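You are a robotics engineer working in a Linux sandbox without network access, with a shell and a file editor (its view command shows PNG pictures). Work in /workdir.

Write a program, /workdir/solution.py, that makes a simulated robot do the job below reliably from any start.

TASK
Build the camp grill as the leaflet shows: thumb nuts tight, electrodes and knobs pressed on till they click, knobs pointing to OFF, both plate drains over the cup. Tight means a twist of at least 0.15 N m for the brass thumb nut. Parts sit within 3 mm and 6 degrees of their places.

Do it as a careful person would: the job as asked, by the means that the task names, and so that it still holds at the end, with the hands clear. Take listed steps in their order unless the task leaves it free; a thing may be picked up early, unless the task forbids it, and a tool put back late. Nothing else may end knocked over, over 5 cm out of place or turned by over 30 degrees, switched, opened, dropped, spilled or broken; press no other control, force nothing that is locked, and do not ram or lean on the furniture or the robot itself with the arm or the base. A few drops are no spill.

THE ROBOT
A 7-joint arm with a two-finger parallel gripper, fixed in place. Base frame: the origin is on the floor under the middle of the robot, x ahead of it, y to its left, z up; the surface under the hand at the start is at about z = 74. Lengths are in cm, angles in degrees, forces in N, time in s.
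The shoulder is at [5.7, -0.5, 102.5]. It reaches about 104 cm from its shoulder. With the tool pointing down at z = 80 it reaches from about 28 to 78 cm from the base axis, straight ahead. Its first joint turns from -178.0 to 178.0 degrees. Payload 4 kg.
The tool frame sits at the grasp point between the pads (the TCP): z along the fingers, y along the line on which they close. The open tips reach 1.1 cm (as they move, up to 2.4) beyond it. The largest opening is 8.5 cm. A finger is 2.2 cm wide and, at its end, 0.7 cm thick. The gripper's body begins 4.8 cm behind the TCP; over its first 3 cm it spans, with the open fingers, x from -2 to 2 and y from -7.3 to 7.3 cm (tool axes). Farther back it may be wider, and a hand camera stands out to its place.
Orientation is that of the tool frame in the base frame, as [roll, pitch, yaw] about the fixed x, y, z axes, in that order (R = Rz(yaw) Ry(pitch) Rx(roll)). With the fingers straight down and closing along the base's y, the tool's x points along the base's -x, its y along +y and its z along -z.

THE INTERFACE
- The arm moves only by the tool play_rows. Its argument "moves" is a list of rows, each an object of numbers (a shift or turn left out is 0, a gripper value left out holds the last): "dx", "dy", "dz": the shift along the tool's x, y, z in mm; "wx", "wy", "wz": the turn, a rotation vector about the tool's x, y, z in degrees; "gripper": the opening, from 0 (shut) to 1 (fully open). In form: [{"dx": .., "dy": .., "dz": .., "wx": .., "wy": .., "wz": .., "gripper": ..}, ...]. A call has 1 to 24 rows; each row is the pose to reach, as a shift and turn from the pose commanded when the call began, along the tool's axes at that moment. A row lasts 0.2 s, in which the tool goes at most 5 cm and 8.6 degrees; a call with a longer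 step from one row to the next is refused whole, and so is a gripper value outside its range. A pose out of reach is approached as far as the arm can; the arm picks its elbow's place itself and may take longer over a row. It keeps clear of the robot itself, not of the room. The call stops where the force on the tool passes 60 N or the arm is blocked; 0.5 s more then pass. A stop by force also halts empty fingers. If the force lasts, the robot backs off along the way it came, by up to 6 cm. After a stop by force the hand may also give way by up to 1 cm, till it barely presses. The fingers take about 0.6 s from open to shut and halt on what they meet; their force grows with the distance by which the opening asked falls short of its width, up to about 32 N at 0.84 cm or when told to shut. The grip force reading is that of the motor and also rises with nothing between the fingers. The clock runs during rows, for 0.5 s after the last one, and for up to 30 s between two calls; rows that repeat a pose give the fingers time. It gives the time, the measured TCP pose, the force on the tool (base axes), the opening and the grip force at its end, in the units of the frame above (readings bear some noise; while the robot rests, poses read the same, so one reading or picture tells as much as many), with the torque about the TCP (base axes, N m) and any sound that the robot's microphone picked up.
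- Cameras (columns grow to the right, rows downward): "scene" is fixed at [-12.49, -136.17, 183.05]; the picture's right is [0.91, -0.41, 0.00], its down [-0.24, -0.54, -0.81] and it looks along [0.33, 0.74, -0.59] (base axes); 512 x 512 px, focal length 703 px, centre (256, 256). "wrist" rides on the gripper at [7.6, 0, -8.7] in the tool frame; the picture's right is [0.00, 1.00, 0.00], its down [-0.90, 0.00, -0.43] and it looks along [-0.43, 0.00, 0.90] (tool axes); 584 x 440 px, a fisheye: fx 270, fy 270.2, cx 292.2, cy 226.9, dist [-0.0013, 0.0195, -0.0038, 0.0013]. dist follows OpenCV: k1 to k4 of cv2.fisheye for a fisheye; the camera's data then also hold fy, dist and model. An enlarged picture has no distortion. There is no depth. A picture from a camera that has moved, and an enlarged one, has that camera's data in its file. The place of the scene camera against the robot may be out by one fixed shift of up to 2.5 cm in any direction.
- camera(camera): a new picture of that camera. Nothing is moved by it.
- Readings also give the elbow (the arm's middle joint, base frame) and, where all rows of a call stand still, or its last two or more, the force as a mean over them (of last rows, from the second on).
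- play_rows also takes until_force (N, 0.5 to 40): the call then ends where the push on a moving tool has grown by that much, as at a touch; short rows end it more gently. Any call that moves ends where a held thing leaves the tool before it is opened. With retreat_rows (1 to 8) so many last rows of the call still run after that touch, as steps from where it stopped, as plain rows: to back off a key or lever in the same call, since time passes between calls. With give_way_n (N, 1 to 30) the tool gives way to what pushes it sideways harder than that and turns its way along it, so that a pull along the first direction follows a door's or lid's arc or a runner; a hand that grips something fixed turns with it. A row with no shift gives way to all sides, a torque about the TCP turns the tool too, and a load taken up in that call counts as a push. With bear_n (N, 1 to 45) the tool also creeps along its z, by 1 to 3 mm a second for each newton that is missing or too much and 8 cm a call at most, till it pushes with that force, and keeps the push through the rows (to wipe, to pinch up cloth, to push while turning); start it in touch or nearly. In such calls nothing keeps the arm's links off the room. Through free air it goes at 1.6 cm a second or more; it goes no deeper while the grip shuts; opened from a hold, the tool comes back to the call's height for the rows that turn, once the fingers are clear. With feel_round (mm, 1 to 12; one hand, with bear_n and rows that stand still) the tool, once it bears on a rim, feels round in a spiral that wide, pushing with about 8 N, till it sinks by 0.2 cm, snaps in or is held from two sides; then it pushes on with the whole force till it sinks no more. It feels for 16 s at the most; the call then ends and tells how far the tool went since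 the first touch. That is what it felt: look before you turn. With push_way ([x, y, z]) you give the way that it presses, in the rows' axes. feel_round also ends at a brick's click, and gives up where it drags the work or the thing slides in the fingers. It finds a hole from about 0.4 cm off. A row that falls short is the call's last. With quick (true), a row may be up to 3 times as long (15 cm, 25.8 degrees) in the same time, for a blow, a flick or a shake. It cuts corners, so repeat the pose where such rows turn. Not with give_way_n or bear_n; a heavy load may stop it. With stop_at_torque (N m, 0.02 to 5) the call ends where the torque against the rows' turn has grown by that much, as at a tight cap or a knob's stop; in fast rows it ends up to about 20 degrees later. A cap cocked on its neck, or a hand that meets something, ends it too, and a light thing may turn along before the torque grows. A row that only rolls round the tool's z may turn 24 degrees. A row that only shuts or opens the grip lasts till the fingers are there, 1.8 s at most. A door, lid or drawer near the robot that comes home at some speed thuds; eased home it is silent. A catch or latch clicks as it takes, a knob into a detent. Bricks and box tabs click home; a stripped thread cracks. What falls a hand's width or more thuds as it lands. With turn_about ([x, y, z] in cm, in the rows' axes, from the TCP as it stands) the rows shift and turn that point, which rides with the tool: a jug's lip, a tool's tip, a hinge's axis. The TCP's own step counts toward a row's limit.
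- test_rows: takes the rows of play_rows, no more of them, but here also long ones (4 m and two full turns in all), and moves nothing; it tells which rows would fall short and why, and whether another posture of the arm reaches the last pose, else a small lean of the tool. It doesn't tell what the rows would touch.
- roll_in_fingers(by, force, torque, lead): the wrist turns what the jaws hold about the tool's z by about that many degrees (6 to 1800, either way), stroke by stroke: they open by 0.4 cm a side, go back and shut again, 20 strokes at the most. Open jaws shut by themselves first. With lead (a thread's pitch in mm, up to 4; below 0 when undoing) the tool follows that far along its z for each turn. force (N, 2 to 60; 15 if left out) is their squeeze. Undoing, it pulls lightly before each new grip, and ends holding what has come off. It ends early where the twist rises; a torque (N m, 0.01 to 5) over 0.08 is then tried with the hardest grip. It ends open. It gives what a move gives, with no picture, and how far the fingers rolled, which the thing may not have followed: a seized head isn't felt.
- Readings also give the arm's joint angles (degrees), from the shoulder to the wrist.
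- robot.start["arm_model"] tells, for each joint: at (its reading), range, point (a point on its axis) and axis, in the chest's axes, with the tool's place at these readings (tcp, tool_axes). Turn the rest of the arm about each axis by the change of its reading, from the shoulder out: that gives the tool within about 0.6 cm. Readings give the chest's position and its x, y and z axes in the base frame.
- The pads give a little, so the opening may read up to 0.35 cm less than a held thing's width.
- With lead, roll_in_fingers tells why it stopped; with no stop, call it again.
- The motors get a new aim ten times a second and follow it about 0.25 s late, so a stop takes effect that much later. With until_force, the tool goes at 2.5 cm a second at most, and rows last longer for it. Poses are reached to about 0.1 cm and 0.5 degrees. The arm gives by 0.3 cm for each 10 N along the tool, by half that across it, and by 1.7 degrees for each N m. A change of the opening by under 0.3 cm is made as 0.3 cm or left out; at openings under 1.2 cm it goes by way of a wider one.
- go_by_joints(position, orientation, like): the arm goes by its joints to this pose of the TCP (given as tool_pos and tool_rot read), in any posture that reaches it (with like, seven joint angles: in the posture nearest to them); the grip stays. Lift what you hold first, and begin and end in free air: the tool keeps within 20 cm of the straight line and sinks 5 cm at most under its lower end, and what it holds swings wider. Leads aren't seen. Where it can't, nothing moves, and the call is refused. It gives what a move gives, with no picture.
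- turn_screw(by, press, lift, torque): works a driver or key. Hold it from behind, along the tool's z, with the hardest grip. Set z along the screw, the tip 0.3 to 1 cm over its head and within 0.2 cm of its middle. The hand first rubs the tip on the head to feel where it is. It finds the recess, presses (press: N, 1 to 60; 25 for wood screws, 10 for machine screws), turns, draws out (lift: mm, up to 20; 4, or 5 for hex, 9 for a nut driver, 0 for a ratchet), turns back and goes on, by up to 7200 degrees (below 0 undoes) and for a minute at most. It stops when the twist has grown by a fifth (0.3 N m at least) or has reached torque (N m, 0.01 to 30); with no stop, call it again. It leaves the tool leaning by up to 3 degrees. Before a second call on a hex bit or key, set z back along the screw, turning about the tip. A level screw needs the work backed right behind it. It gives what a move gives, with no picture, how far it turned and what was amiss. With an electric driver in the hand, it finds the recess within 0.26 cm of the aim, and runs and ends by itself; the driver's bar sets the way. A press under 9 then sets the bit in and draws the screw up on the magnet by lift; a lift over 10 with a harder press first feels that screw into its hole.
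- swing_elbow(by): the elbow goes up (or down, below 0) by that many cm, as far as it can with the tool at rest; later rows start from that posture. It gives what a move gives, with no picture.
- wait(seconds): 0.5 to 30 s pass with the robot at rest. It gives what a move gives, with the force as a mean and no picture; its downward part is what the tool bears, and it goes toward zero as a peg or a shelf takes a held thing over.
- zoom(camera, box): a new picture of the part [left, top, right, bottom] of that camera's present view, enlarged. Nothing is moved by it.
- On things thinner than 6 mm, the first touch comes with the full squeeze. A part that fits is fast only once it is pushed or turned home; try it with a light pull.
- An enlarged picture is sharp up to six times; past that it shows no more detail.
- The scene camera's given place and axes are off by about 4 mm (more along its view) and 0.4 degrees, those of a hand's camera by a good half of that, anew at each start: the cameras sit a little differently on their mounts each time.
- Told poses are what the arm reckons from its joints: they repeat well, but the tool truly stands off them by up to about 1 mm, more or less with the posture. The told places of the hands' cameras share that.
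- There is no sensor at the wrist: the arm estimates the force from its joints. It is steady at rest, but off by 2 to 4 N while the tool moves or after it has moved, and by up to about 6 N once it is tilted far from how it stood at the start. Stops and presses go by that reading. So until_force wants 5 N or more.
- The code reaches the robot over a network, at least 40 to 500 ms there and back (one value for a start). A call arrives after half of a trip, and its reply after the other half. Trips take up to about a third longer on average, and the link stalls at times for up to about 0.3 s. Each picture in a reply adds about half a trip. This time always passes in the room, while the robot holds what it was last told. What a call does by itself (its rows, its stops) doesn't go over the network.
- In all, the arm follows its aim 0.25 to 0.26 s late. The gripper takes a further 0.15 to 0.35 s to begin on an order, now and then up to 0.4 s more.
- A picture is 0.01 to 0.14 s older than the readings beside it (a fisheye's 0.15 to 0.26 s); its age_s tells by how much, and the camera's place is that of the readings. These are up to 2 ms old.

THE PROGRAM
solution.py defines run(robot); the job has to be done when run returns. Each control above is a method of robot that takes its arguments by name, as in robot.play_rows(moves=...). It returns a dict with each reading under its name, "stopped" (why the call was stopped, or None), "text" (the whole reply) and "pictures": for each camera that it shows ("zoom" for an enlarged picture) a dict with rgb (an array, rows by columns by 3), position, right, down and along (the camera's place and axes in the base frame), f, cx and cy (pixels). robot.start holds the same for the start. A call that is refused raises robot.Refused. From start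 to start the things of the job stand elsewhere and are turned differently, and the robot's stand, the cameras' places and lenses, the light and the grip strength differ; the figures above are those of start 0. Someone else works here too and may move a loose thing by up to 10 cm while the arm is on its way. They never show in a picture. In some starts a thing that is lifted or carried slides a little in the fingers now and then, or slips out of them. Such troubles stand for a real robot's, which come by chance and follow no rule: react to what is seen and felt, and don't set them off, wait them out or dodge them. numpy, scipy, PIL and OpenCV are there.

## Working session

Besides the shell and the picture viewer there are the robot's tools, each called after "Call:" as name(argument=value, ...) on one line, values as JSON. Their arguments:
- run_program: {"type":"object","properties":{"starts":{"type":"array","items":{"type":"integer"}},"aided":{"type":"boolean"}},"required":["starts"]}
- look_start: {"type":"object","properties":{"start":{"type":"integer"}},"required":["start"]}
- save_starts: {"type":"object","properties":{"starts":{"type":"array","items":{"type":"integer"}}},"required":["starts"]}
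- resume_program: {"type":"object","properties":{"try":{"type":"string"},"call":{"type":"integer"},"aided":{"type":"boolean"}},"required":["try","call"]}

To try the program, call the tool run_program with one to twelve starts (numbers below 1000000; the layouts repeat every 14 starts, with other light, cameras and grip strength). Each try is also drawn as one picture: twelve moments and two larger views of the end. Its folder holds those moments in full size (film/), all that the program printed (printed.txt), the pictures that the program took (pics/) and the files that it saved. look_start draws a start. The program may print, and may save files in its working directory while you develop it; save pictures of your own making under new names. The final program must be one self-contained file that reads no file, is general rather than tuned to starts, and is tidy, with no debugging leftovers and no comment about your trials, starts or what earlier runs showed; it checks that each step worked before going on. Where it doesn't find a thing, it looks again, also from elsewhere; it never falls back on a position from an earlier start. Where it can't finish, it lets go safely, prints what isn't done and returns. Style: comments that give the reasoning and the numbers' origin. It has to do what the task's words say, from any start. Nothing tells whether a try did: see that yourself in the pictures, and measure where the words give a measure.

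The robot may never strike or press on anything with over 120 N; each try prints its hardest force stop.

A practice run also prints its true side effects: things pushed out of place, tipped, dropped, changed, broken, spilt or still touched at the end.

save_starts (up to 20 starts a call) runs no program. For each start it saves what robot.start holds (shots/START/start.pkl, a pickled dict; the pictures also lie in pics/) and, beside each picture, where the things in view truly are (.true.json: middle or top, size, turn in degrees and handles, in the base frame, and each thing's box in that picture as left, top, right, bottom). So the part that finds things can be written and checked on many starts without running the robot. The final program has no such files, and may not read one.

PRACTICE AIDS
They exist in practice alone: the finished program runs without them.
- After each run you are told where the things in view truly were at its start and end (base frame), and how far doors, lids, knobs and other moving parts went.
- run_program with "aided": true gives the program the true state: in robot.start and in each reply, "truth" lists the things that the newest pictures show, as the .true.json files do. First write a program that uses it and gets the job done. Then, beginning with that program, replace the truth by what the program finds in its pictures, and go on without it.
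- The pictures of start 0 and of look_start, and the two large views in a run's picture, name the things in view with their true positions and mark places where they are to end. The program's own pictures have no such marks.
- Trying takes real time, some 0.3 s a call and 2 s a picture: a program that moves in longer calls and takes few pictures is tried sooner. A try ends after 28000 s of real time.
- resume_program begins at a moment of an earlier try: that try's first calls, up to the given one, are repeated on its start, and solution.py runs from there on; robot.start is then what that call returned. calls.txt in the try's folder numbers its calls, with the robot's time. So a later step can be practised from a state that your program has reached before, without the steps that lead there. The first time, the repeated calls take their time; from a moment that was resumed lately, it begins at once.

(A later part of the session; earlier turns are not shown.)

```bash
cd /workdir; ls; ls src runs; wc -l src/*.py *.py
```

```text
__pycache__
base.py
box_fit.pkl
cal14.pkl
dev.py
harness.py
mbox.py
mont.py
mparts.py
o1.txt
o2.txt
old_kin.py
pics
probe1.py
probe2.py
probe3.py
probe4.py
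probe5.py
probe6.py
runs
shots
solution.py
src
start0
t.py
t2.py
tfind.py
tmap.py
tplan.py
tri.py
view.py
world0.pkl
world1.pkl
world10.pkl
world11.pkl
world12.pkl
world13.pkl
world2.pkl
world3.pkl
world4.pkl
world5.pkl
world6.pkl
world7.pkl
world8.pkl
world9.pkl
runs:
002_start1
003_start2
004_start2
005_start2
006_start2
007_start2
008_start3
009_start14
009_start15
009_start16
009_start17
009_start18
009_start19
009_start20
010_start21
010_start22
010_start23
010_start24
010_start25
010_start26
010_start27
011_start2
012_start2
013_start2
014_start2
015_start2
016_start2
017_start2
018_start2
019_start0
019_start1
019_start3
019_start4
019_start5
019_start6
019_start7
019_start8
020_start2

src:
a_geometry.py
b_shapes.py
c_arm.py
d_finder.py
e_world.py
f_plans.py
g_job.py
   398 src/a_geometry.py
   148 src/b_shapes.py
   163 src/c_arm.py
   285 src/d_finder.py
    98 src/e_world.py
   161 src/f_plans.py
   409 src/g_job.py
    97 base.py
    60 dev.py
    47 harness.py
    32 mbox.py
    11 mont.py
    64 mparts.py
    61 old_kin.py
    13 probe1.py
    16 probe2.py
    39 probe3.py
    17 probe4.py
    41 probe5.py
    48 probe6.py
    40 solution.py
    21 t.py
     9 t2.py
    26 tfind.py
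    14 tmap.py
    23 tplan.py
    31 tri.py
    31 view.py
  2403 total
```

```bash
cd /workdir; cat src/a_geometry.py src/b_shapes.py
```

```text
import collections
import functools
import itertools

import cv2
import numpy as np
from scipy.spatial import ConvexHull
from scipy.spatial.transform import Rotation

EX, EY, EZ = np.eye(3)


# ---------------------------------------------------------------- poses (4 x 4 matrices, cm and degrees)

def unit(v):
    v = np.asarray(v, float)
    return v / np.linalg.norm(v, axis=-1, keepdims=True).clip(1e-12)


def rot(axis, degrees):
    return cv2.Rodrigues(unit(axis) * np.radians(degrees))[0]


def rotvec(R):
    return Rotation.from_matrix(R[:3, :3]).as_rotvec(degrees=True)


def pose(R=None, p=(0, 0, 0)):
    T = np.eye(4)
    if R is not None:
        T[:3, :3] = R
    T[:3, 3] = p
    return T


def flat_pose(x, y, z, yaw=0.0):
    return pose(rot(EZ, yaw), (x, y, z))


def inv(T):
    return pose(T[:3, :3].T, -T[:3, :3].T @ T[:3, 3])


def apply(T, points):
    return np.asarray(points, float) @ T[:3, :3].T + T[:3, 3]


def shifted(T, by):
    return pose(T[:3, :3], T[:3, 3] + by)


def turned(T, R, about):
    return pose(R @ T[:3, :3], about + R @ (T[:3, 3] - about))


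def between(A, B, share):
    turn = Rotation.from_rotvec(share * rotvec(inv(A) @ B), degrees=True).as_matrix()
    return pose(A[:3, :3] @ turn, A[:3, 3] + share * (B - A)[:3, 3])


def heading(v):
    return float(np.degrees(np.arctan2(v[1], v[0])))


def towards(degrees):
    return np.array([np.cos(np.radians(degrees)), np.sin(np.radians(degrees)), 0.0])


def wrap(degrees, period=360.0):
    return (degrees + period / 2) % period - period / 2


def angle(a, b):
    return float(np.degrees(np.arccos(np.clip(unit(a) @ unit(b), -1, 1))))


def align(a, b):
    """The smallest rotation that takes direction a to direction b."""
    axis = np.cross(a, b)
    return rot(axis, angle(a, b)) if np.linalg.norm(axis) > 1e-9 else np.eye(3)


def hand_down(camera_heading):
    """Tool axes with the fingers straight down and the camera on the side of this heading."""
    x = towards(camera_heading)
    return np.c_[x, np.cross(-EZ, x), -EZ]


# ---------------------------------------------------------------- shapes: unions of convex solids, with their edges

class Solid:
    """A convex body lofted through rings of points; each edge keeps the normals of its two faces."""

    def __init__(self, rings, drawn=True):
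        rings = np.asarray(rings, float)
        self.corners = rings.reshape(-1, 3)
        self.middle = self.corners.mean(0)
        self.radius = np.linalg.norm(self.corners - self.middle, axis=1).max()
        self.planes = np.unique(ConvexHull(self.corners).equations.round(4), axis=0)
        following = np.roll(rings, -1, axis=1)
        sides = unit(np.cross(following[1:] - rings[:-1], rings[1:] - following[:-1]))
        outward = rings[:-1] + following[:-1] - 2 * rings[:-1].mean(1, keepdims=True)
        sides *= np.sign((sides * outward).sum())
        cap = np.broadcast_to(unit(np.cross(rings[0] - rings[0].mean(0), following[0] - rings[0]).sum(0)), rings[:1].shape)
        cap = cap * np.sign(cap[0, 0] @ (rings[-1].mean(0) - rings[0].mean(0)))
        faces = np.concatenate([-cap, sides, cap])
        around = np.stack([rings, following, faces[:-1], faces[1:]], 2).reshape(-1, 4, 3)
        along = np.stack([rings[:-1], rings[1:], sides, np.roll(sides, 1, axis=1)], 2).reshape(-1, 4, 3)
        self.edges = np.concatenate([around, along]) if drawn else np.zeros((0, 4, 3))


def prism(outline, low, high, axes=(0, 1, 2), drawn=True):
    """An outline in two of the axes, drawn out along the third."""
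    rings = np.zeros((2, len(outline), 3))
    rings[:, :, axes[:2]] = outline
    rings[:, :, axes[2]] = [[low], [high]]
    return Solid(rings, drawn)


def block(x0, x1, y0, y1, z0, z1, drawn=True):
    return prism([(x0, y0), (x1, y0), (x1, y1), (x0, y1)], z0, z1, drawn=drawn)


def circle(x, y, z, r, count=24):
    a = np.arange(count) * 2 * np.pi / count
    return np.c_[x + r * np.cos(a), y + r * np.sin(a), np.full(count, z)]


def lathe(profile, x=0.0, y=0.0, along_y=False, count=24, drawn=True):
    """A convex profile of (radius, height) pairs turned about a z axis, or about the y axis."""
    rings = np.array([circle(x, y, z, r, count) for r, z in profile])
    return Solid(rings[:, :, [0, 2, 1]] if along_y else rings, drawn)


def mark(points, normal):
    """A closed line on a face, such as a hole's rim or a painted sign."""
    points = np.asarray(points, float)
    normal = np.broadcast_to(unit(normal), points.shape)
    return np.stack([points, np.roll(points, -1, axis=0), normal, normal], 1)


class Shape:
    SHARP = np.cos(np.radians(28))  # flatter creases only show where they are the outline

    def __init__(self, solids, marks=(), spacing=0.3, counts=None):
        self.solids = solids
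        self.corners = np.concatenate([s.corners for s in solids])
        self.middle = (self.corners.min(0) + self.corners.max(0)) / 2
        self.radius = np.linalg.norm(self.corners - self.middle, axis=1).max()
        edges = np.concatenate([s.edges for s in solids] + list(marks))
        sharp = (edges[:, 2] * edges[:, 3]).sum(1) < self.SHARP
        sharp[len(edges) - sum(len(m) for m in marks):] = True
        length = np.linalg.norm(edges[:, 1] - edges[:, 0], axis=1)
        self.counts = np.maximum(1, np.round(length / spacing)).astype(int) if counts is None else counts
        index = np.repeat(np.arange(len(edges)), self.counts)
        part = np.concatenate([(np.arange(n) + 0.5) / n for n in self.counts])[:, None]
        edges = edges[index]
        self.points = edges[:, 0] * (1 - part) + edges[:, 1] * part
        self.tangents = unit(edges[:, 1] - edges[:, 0])
        self.normals = edges[:, 2:]
        self.sharp = sharp[index]
        self.weights = np.minimum(1.0, (length / self.counts / spacing)[index])

    def facing(self, eye):
        """Indices of the edge points that show as a line from this eye point, were nothing in front of them."""
        front = np.einsum('nij,nj->ni', self.normals, unit(eye - self.points)) > 0
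        return np.flatnonzero((front[:, 0] != front[:, 1]) | (self.sharp & front[:, 0]))

    def hides(self, points, eye, grow=-0.015):
        """Which points have a solid between them and the eye (each ray is clipped by the solid's planes)."""
        hidden = np.zeros(len(points), bool)
        rays = eye - points
        lengths = (rays * rays).sum(1)
        for solid in self.solids:
            to_middle = solid.middle - points
            nearest = ((to_middle * rays).sum(1) / lengths).clip(0, 1)
            miss = ((to_middle - nearest[:, None] * rays) ** 2).sum(1)
            test = np.flatnonzero((miss < (solid.radius + grow + 0.05) ** 2) & ~hidden)
            if len(test):
                height = points[test] @ solid.planes[:, :3].T + solid.planes[:, 3] - grow
                rate = rays[test] @ solid.planes[:, :3].T
                rate[np.abs(rate) < 1e-9] = 1e-9
                cross = -height / rate
                enter = np.where(rate < 0, cross, 0).max(1)
                leave = np.where(rate > 0, cross, 1).min(1)
                hidden[test] = enter < leave
        return hidden

    def gap(self, points):
        """A lower bound of each point's distance from the shape; below 0 inside."""
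        return np.min([(points @ s.planes[:, :3].T + s.planes[:, 3]).max(1) for s in self.solids], axis=0)


# ---------------------------------------------------------------- pictures

class Picture:
    """A picture with its camera model. `told` is the camera's pose as reported, `mount` the error of that pose."""

    def __init__(self, data, mount=None):
        self.rgb = data.get('rgb')
        u, _, vt = np.linalg.svd(np.array([data['right'], data['down'], data['along']], float).T)
        self.told = pose(u @ vt, data['position'])
        self.mount = np.eye(4) if mount is None else mount
        self.focal = np.array([data['f'], data.get('fy', data['f'])], float)
        self.centre = np.array([data['cx'], data['cy']], float) - 0.5
        self.dist = np.array(data['dist'], float) if data.get('model') == 'fisheye' else None
        self.blockers = []
        self._slopes = None

    @property
    def pose(self):
        return self.told @ self.mount

    @property
    def eye(self):
        return self.pose[:3, 3]

    def _bent(self, t):
        return t * (1 + np.polyval(self.dist[::-1], t * t) * t * t)

    def pixel(self, points):
        q = apply(inv(self.pose), points)
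        if self.dist is None:
            return self.centre + self.focal * q[..., :2] / q[..., 2:].clip(1e-3)
        r = np.linalg.norm(q[..., :2], axis=-1, keepdims=True) + 1e-9
        return self.centre + self.focal * q[..., :2] / r * self._bent(np.arctan2(r, q[..., 2:]).clip(0, 1.6))

    def ray(self, pixels):
        xy = (np.asarray(pixels, float) - self.centre) / self.focal
        r = np.linalg.norm(xy, axis=-1, keepdims=True) + 1e-9
        t = np.arctan(r) if self.dist is None else r
        for _ in range(0 if self.dist is None else 6):
            t = t * r / self._bent(t)
        return np.concatenate([np.sin(t) * xy / r, np.cos(t)], -1) @ self.pose[:3, :3].T

    def on_level(self, pixels, z):
        d = self.ray(pixels)
        return self.eye + d * (z - self.eye[2]) / d[..., 2:]

    def inside(self, pixels, margin=0):
        size = np.array(self.rgb.shape[1::-1])
        return ((pixels >= margin) & (pixels <= size - 1 - margin)).all(-1)

    def blocked(self, points):
        """Which points are behind the things known to stand in this picture: the hand, a held part, the box."""
        hidden = np.zeros(len(points), bool)
        for shape, T, grow in self.blockers:
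            hidden |= shape.hides(apply(inv(T), points), apply(inv(T), self.eye), grow)
        return hidden

    @property
    def slopes(self):
        """Colour gradients. The square root lifts edges on the dark parts; the unit is the picture's own grain."""
        if self._slopes is None:
            image = cv2.GaussianBlur(np.sqrt(self.rgb.astype(np.float32) + 6), (0, 0), 0.9)
            gx, gy = (cv2.Sobel(image, cv2.CV_32F, *order, scale=1 / 8) for order in ((1, 0), (0, 1)))
            grain = np.median(np.sqrt((gx * gx + gy * gy).sum(2))[::4, ::4]) + 0.02
            self._slopes = gx / grain, gy / grain
        return self._slopes


def sample(image, pixels):
    """Bilinear lookup at an array (rows, columns, 2) of pixel places."""
    pixels = pixels.astype(np.float32)
    return cv2.remap(image, pixels[..., 0], pixels[..., 1], cv2.INTER_LINEAR, borderMode=cv2.BORDER_REPLICATE)


# ---------------------------------------------------------------- fitting a shape's edges to pictures

class Edges:
    """The visible edge points of a posed shape in one picture, and the picture's edges found across them."""
    PEAKS = 5

    def __init__(self, shape, T, picture, reach, most=700, keep=None):
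        eye = apply(inv(T), picture.eye)
        index = shape.facing(eye)
        if keep is not None:
            index = index[keep(shape.points[index])]
        index = index[picture.inside(picture.pixel(apply(T, shape.points[index])), 4)]
        index = index[~shape.hides(shape.points[index], eye)]
        index = index[~picture.blocked(apply(T, shape.points[index]))]
        if len(index) > most:
            index = index[np.linspace(0, len(index) - 1, most).astype(int)]
        points = apply(T, shape.points[index])
        pixels = picture.pixel(points)
        # derivative[n, k]: how pixel n moves when its point moves along base axis k
        derivative = (picture.pixel(points[:, None] + 0.01 * np.eye(3)) - pixels[:, None]) / 0.01
        scale = np.linalg.norm(derivative, axis=(1, 2)) / np.sqrt(2)
        along = np.einsum('nk,nkc->nc', shape.tangents[index] @ T[:3, :3].T, derivative)
        self.weights = shape.weights[index] * np.minimum(1, 1.5 * np.linalg.norm(along, axis=1) / scale)
        along = unit(along)
        self.across = along[:, ::-1] * [1, -1]
        self.index, self.points, self.pixels, self.picture = index, points, pixels, picture
        self.pull = np.einsum('nkc,nc->nk', derivative, self.across)
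        self.scale = float(np.median(scale)) if len(index) else 1.0
        self.reach = int(np.clip(reach * self.scale, 5, 70))
        self.offsets = self.strengths = np.zeros((0, self.PEAKS))
        self.profile = np.zeros((len(index), 2 * self.reach + 1), np.float32)
        if len(index):
            self._find_peaks(along)

    def _find_peaks(self, along):
        steps = np.arange(-self.reach, self.reach + 1)
        line = self.pixels[:, None] + steps[:, None] * self.across[:, None]
        gx, gy = (sum(sample(g, line + k * along[:, None]) for k in (-2, 0, 2)) / 3 for g in self.picture.slopes)
        ax, ay = self.across[:, 0, None, None], self.across[:, 1, None, None]
        response = np.linalg.norm(gx * ax + gy * ay, axis=2)
        askew = np.linalg.norm(gx * ay - gy * ax, axis=2)
        value = np.maximum(0, response - 1.5 * askew) ** 2 * self.picture.inside(line)
        value = value / (value + 3.0 ** 2)  # an edge three times the grain counts half
        left, mid, right = response[:, :-2], response[:, 1:-1], response[:, 2:]
        peaks = np.where((mid > left) & (mid >= right), value[:, 1:-1], 0)
        self.profile[:, 1:-1] = peaks
        best = np.argsort(-peaks * (1 - 0.5 * np.abs(steps[1:-1]) / self.reach), axis=1)[:, :self.PEAKS]
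        fine = 0.5 * (left - right) / np.minimum(left - 2 * mid + right, -1e-6)
        self.offsets = steps[1:-1][best] + np.take_along_axis(fine, best, 1).clip(-0.5, 0.5)
        self.strengths = np.take_along_axis(peaks, best, 1)

    def motion(self, pivot):
        """Pixels across each edge for a shift (cm) and a turn (degrees) of the shape about the pivot."""
        return np.c_[self.pull, np.radians(np.cross(self.points - pivot, self.pull))]

    def support(self, width=1.5):
        """For each point, how well an edge of the picture lies on it (0 to 1)."""
        return (self.strengths * np.exp(-0.5 * (self.offsets / width) ** 2)).max(1, initial=0)


def best_guess(found, jacobians, spread, width, rng):
    """Random search, narrowed round by round, for the step that puts most model edges on picture edges."""
    tables = []
    for e in found:
        blur = max(1.0, width * e.scale)
        kernel = np.exp(-0.5 * (np.arange(-int(2 * blur), int(2 * blur) + 1) / blur) ** 2)
        padded = np.pad(e.profile, ((0, 0), (len(kernel) // 2,) * 2))
        table = np.max([k * padded[:, i:i + e.profile.shape[1]] for i, k in enumerate(kernel)], axis=0)
        table[:, [0, -1]] = 0
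        tables.append(table * e.weights[:, None])
    total = sum(e.weights.sum() for e in found)
    elite = np.zeros((1, len(spread)))
    for size in (1.0, 0.35, 0.15, 0.07):
        tries = np.r_[elite, elite[rng.integers(len(elite), size=1200)] + rng.normal(size=(1200, len(spread))) * spread * size]
        score = -0.004 * total * ((tries / spread) ** 2).sum(1)
        for e, J, table in zip(found, jacobians, tables):
            column = np.rint(tries @ J.T + e.reach).astype(int).clip(0, 2 * e.reach)
            score += table[np.arange(len(J)), column].sum(1)
        elite = tries[np.argsort(-score)[:25]]
    return elite[0]


def settle(found, jacobians, spread, step, so_far, widths=(3.0, 2.0, 1.5, 1.2, 1.2)):
    """Least squares with soft matches between model and picture edges; returns the step."""
    J = np.concatenate(jacobians)
    offsets, strengths, weights = (np.concatenate([getattr(e, k) for e in found]) for k in ('offsets', 'strengths', 'weights'))
    for width in widths:
        match = strengths * np.exp(-0.5 * ((offsets - (J @ step)[:, None]) / width) ** 2)
        # Neighbouring points share their errors, so each counts as a tenth of a measurement good to 1 px.
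        match *= (0.1 * weights / (match.sum(1) + 0.1))[:, None]
        information = J.T @ (J * match.sum(1)[:, None]) + np.diag(spread ** -2.0)
        step = np.linalg.solve(information, J.T @ (match * offsets).sum(1) - so_far / spread ** 2)
    return step


def moved(T, twist, pivot):
    return shifted(turned(T, Rotation.from_rotvec(twist[3:], degrees=True).as_matrix(), pivot), twist[:3])


def support(found):
    total = sum(e.weights.sum() for e in found)
    return float(sum(e.support() @ e.weights for e in found) / (total + 10))


def fit(shape, T, pictures, freedom, pivot=None, keep=None):
    """Moves a shape onto the pictures. Each row of freedom is a twist that it may be off by (one sigma).

    Returns the pose and the share of its visible edges that the pictures show.
    """
    freedom = np.asarray(freedom, float)
    pivot = apply(T, shape.middle) if pivot is None else pivot
    spread, so_far = np.ones(len(freedom)), np.zeros(len(freedom))
    slack = np.linalg.norm(freedom[:, :3], axis=1).max() + np.radians(np.linalg.norm(freedom[:, 3:], axis=1).max()) * shape.radius / 2
    rng = np.random.default_rng(0)
    for size in (1.0, 0.4, 0, 0):
        found = [Edges(shape, T, p, max(0.15, 2.2 * slack * size), 350 if size else 900, keep) for p in pictures]
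        found = [e for e in found if len(e.index)]
        if not found:
            return T, 0.0
        jacobians = [e.motion(pivot) @ freedom.T for e in found]
        step = best_guess(found, jacobians, spread * size, 0.1 * slack * size, rng) if size else 0 * spread
        step = settle(found, jacobians, spread, step, so_far)
        so_far = so_far + step
        T = moved(T, step @ freedom, pivot)
        pivot = pivot + (step @ freedom)[:3]
    return T, support([Edges(shape, T, p, 0, 900, keep) for p in pictures])


def on_table(shift, turn):
    """The freedom of a thing that rests on a level surface."""
    return np.diag([shift, shift, 0, 0, 0, turn])[[0, 1, 5]]


# ---------------------------------------------------------------- the kit, as measured in enlarged pictures
# The box's frame has its origin on the table under the box's middle, x to the right and y to the back.

BURNER_X, BURNER_Z, STUD_Y, STUD_TOP = 7.7, 4.0, 7.72, 5.4
SOCKET_X, SOCKET_Y, SOCKET_TOP = 3.0, 0.11, 3.63
STEM_X, STEM_Y, STEM_TOP, DECK_TOP = 9.2, -9.5, 7.18, 5.32
SADDLE_TOP, FENCE_TOP, RIM_TOP, RECESS_Y, RECESS_FLOOR = 4.4, 5.0, 7.5, -8.3, 4.0
SIDE_SLOT_X, SIDE_SLOT_Y, BACK_SLOT_Y, CLIP_FLOOR, CLIP_TOP = 16.06, 2.71, 12.26, 4.0, 6.0
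TAB_HOLE_Y, BLOCK_HOLE_X, BLOCK_TOP, RACK_FLOOR, RACK_PITCH = 5.9, 2.2, 1.8, 0.6, 3.5


def box_shape():
    solids = [block(-15.5, 15.5, -6.3, 11.7, 1.63, 2.13), block(-0.3, 0.3, -6.02, 11.42, 2.13, RIM_TOP),
              block(-15.5, 15.5, -6.3, -6.02, 2.13, RIM_TOP), block(-15.5, 15.5, 11.42, 11.7, 2.13, RIM_TOP),
              block(-2.9, 2.9, -10.3, -6.3, 1.63, RECESS_FLOOR), block(-2.9, 2.9, -12.3, -10.3, 1.63, 4.56)]
    marks = []
    for s in (-1, 1):
        x = s * BURNER_X
        solids += [block(s * 15.22, s * 15.5, -6.3, 11.7, 2.13, RIM_TOP), block(s * 2.9, s * 15.5, -12.3, -6.3, 1.63, DECK_TOP),
                   lathe([(0.8, 2.13), (0.8, 3.85)], x, STUD_Y), lathe([(0.25, 3.85), (0.25, STUD_TOP)], x, STUD_Y, count=16),
                   lathe([(0.8, 2.13), (0.8, SOCKET_TOP)], s * SOCKET_X, SOCKET_Y)]
        solids.append(prism([(0.4 * towards(a))[:2] + (s * STEM_X, STEM_Y) for a in range(-45, 226, 27)], DECK_TOP, STEM_TOP))
        marks.append(mark(circle(s * SOCKET_X, SOCKET_Y, SOCKET_TOP, 0.39, 16), EZ))
        for inner, outer, end in ((-3.51, -4.85, -5.13), (3.73, 5.07, 5.35)):  # the saddles and their fences
            solids.append(block(x - 1, x + 1, inner, outer, 2.13, 3.12))
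            for u in (-1, 1):
                solids += [block(x + u, x + u * 2.81, inner, outer, 2.13, SADDLE_TOP),
                           block(x + u * 2.52, x + u * 2.81, inner, end, SADDLE_TOP, FENCE_TOP),
                           block(x + u * 1.41, x + u * 2.52, outer, end, SADDLE_TOP, FENCE_TOP)]
        for a, b, end in ((-3.19, -1.42, -3.49), (8.61, 6.83, 8.91)):  # each clip has two cheeks and an end
            solids += [block(s * 15.5, s * 15.82, a, b, 3, CLIP_TOP), block(s * 16.3, s * 16.57, a, b, 3, CLIP_TOP),
                       block(s * 15.5, s * 16.57, a, end, 3, CLIP_TOP)]
        solids += [block(s * 7.21, s * 9, 11.7, 12.02, 3, CLIP_TOP), block(s * 7.21, s * 9, 12.5, 12.77, 3, CLIP_TOP),
                   block(s * 9, s * 9.3, 11.7, 12.77, 3, CLIP_TOP)]
    return Shape(solids, marks, 0.25)


def burner_shape():
    tab = [(-1.1, 3.5), (1.1, 3.5), (1.1, 6.6), (0.6, 7.1), (-0.6, 7.1), (-1.1, 6.6)]
    solids = [lathe([(0.9, -7.15), (0.9, 3.3), (0.39, 4.1)], along_y=True), prism(tab, -0.2, 0.2)]
    marks = [mark(circle(0, TAB_HOLE_Y, 0.2, 0.365, 16), EZ)]
    marks += [mark(circle(0, 0.7 * i - 4.95, 0.9, 0.1, 6) @ R.T, R @ EZ) for i in range(12) for R in (rot(EY, -32), rot(EY, 32))]
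    return Shape(solids, marks, 0.15)


def plate_shape(drain_side):
    s = drain_side
    solids = [block(-7.55, 7.55, -8.27, 9.5, 0.8, 1.1), block(-7.55, 7.55, 9.15, 9.5, 1.1, 2.7),
              block(-7.55, -7.2, -8.27, 9.5, 1.1, 2.7), block(7.2, 7.55, -8.27, 9.5, 1.1, 2.7),
              block(-s * 7.55, s * 4.73, -8.27, -7.92, 1.1, 2.7), block(s * 4.92, s * 7.06, -9.46, -8.27, 0.8, 1.1)]
    solids += [block(a * 7.25, a * 5.75, y, y - np.sign(y) * 1.5, 0, 0.8, drawn=False) for a in (-1, 1) for y in (-7.97, 9.2)]
    solids += [block(x - 0.27, x + 0.27, -5.9, 8.2, 1.1, 1.45) for x in 1.6 * (np.arange(8) - 3.5) if s < 0]
    return Shape(solids, (), 0.25)


def nut_shape():
    a = np.arange(36) * np.pi / 18
    rings = [np.c_[np.outer(1.08 + 0.14 * np.cos(6 * a) - less, [1, 1]) * np.c_[np.cos(a), np.sin(a)], np.full(36, z)]
             for less, z in ((0, 0.8), (0, 1.95))]
    return Shape([lathe([(0.75, 0), (0.75, 0.8)]), Solid(rings)], [mark(circle(0, 0, 2.0, 0.335, 16), EZ)], 0.08)


def knob_shape():
    bar = [(-0.57, -1.63), (0.57, -1.63), (0.57, 1.08), (0, 1.75), (-0.57, 1.08)]
    return Shape([lathe([(1.91, 0), (1.91, 0.9), (1.5, 1.69)], count=32), prism(bar, 1.69, 2.75)],
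                 [mark([(-0.3, 0.45, 2.75), (0.3, 0.45, 2.75), (0, 1.4, 2.75)], EZ)], 0.1)


def cup_shape():
    walls = [block(s * 2.52, s * 2.8, -1.9, 1.9, 0.3, 3.6) for s in (-1, 1)] + \
            [block(-2.52, 2.52, s * 1.62, s * 1.9, 0.3, 3.6) for s in (-1, 1)]
    return Shape([block(-2.8, 2.8, -1.9, 1.9, 0, 0.3)] + walls, (), 0.15)


def guard_sheet(half, y=0.0, z=0.0):
    outline = np.array([(-half, 0), (half, 0), (half, 6.8), (half - 1.2, 8), (1.2 - half, 8), (-half, 6.8)])
    return prism(outline + (0, z), y - 0.15, y + 0.15, (0, 2, 1))


def guard_shape(half):
    """Seen edge on, only the short edges across the sheet tell where it ends, so they are given more weight."""
    sheet = guard_sheet(half)
    across = sheet.edges[np.abs(sheet.edges[:, 0, 1] - sheet.edges[:, 1, 1]) > 0.2]
    return Shape([sheet], [across] * 5, 0.2)


def rack_solids():
    spans = ((-4.82, -3.7), (-3.3, -0.2), (0.2, 3.3), (3.7, 4.82))
    return [block(-5.5, 5.5, -4.82, 4.82, 0, RACK_FLOOR)] + [block(s * 3.2, s * 4.8, a, b, RACK_FLOOR, 2.05) for s in (-1, 1) for a, b in spans]


SHAPES = {
    'box': box_shape(),
    'burner': burner_shape(),
    'nut': nut_shape(),
    'electrode': Shape([lathe([(0.24, -1.3), (0.32, -1.05), (0.32, 0)], count=16), lathe([(0.65, 0), (0.65, 1.7), (0.4, 2.0)]),
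                        lathe([(0.08, 2.0), (0.08, 2.8)], count=6)], (), 0.08),
    'tent': Shape([prism([(-2.41, 0), (2.41, 0), (2.41, 1.08), (0, 2.15), (-2.41, 1.08)], -4.85, 4.85, (0, 2, 1))], (), 0.15),
    'knob': knob_shape(),
    'cup': cup_shape(),
    'flat plate': plate_shape(1),
    'ribbed plate': plate_shape(-1),
    'back guard': guard_shape(8.9),
    'side guard': guard_shape(5.8),
    'rack': Shape(rack_solids(), (), 0.15),
    'full rack': Shape(rack_solids() + [guard_sheet(half, i * RACK_PITCH, RACK_FLOOR) for i, half in ((-1, 8.9), (0, 5.8), (1, 5.8))], (), 0.25),
    'block': Shape([block(-4.2, 4.2, -2, 2, 0, BLOCK_TOP)],
                   [mark(circle(s * BLOCK_HOLE_X, 0, BLOCK_TOP, 0.42, 16), EZ) for s in (-1, 1)], 0.15),
    'leaflet': Shape([prism([(0, 0), (15.25, 26.4), (15.5, 26.25), (0.25, -0.15)], -20.9, 20.9, (1, 2, 0))], (), 1.0),
}


# ---------------------------------------------------------------- the hand (tool frame), from its pictures

FULL_OPENING, PAD_HALF_WIDTH, PAD_LENGTH = 8.53, 1.1, 3.76


def tip(opening):
    """How far the pads reach beyond the TCP: they swing on links 5.7 cm long, and reach 1.1 cm when open."""
    return np.sqrt(5.715 ** 2 - (3.7 - (FULL_OPENING - opening) / 2) ** 2) - 3.256


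def pads_shape(opening):
    """Each pad is a layer of rubber on a light metal plate."""
    end, half = tip(opening), opening / 2 + 0.01
    outline = [(-1.1, end - PAD_LENGTH), (1.1, end - PAD_LENGTH), (1.1, end - 0.35), (0.75, end), (-0.75, end), (-1.1, end - 0.35)]
    return Shape([prism(outline, s * (half + a), s * (half + b), (0, 2, 1)) for s in (-1, 1) for a, b in ((0, 0.156), (0.156, 0.665))], (), 0.08)


@functools.lru_cache(64)
def hand_shape(opening):
    """The palm and the fingers: all of the hand that its camera sees."""
    end, half = tip(opening), opening / 2
    solids = [block(-1.6, 1.6, -3.8, 3.8, -9, -4.8)]
    for s in (-1, 1):
        knuckle = [(half + 0.4, end - 3.6), (half + 1.9, end - 3.6), (half + 3.2, end - 5.2), (6.2 + 0.16 * half, -7), (6.2, -9.5), (0.5, -7)]
        solids += [block(-1.1, 1.1, s * half, s * (half + 0.7), end - PAD_LENGTH, end),
                   block(-0.75, 0.75, s * (half + 0.7), s * (half + 1.4), end - PAD_LENGTH, end - 0.6),
                   prism(np.array(knuckle) * [s, 1], -1.5, 1.5, (1, 2, 0))]
    return Shape(solids, (), 1.0)


# Behind the fingers: the palm, the gripper's body, the wrist, a plug's housing, and two cameras.
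WRIST = Shape([block(-2, 2, -3.8, 3.8, -9, -4.8), lathe([(3.8, -14), (3.8, -8.7)], count=12), lathe([(4.7, -36), (4.7, -14)], count=12),
               block(-5.3, -3.3, -1.6, 1.6, -12, -8.7), block(3.3, 7.7, -4.3, 4.3, -17, -14.5),
               prism([(3.3, -12), (9.8, -12), (9.8, -8), (8.6, -8), (3.3, -9.2)], -2.2, 2.2, (0, 2, 1))], (), 1.0)
```

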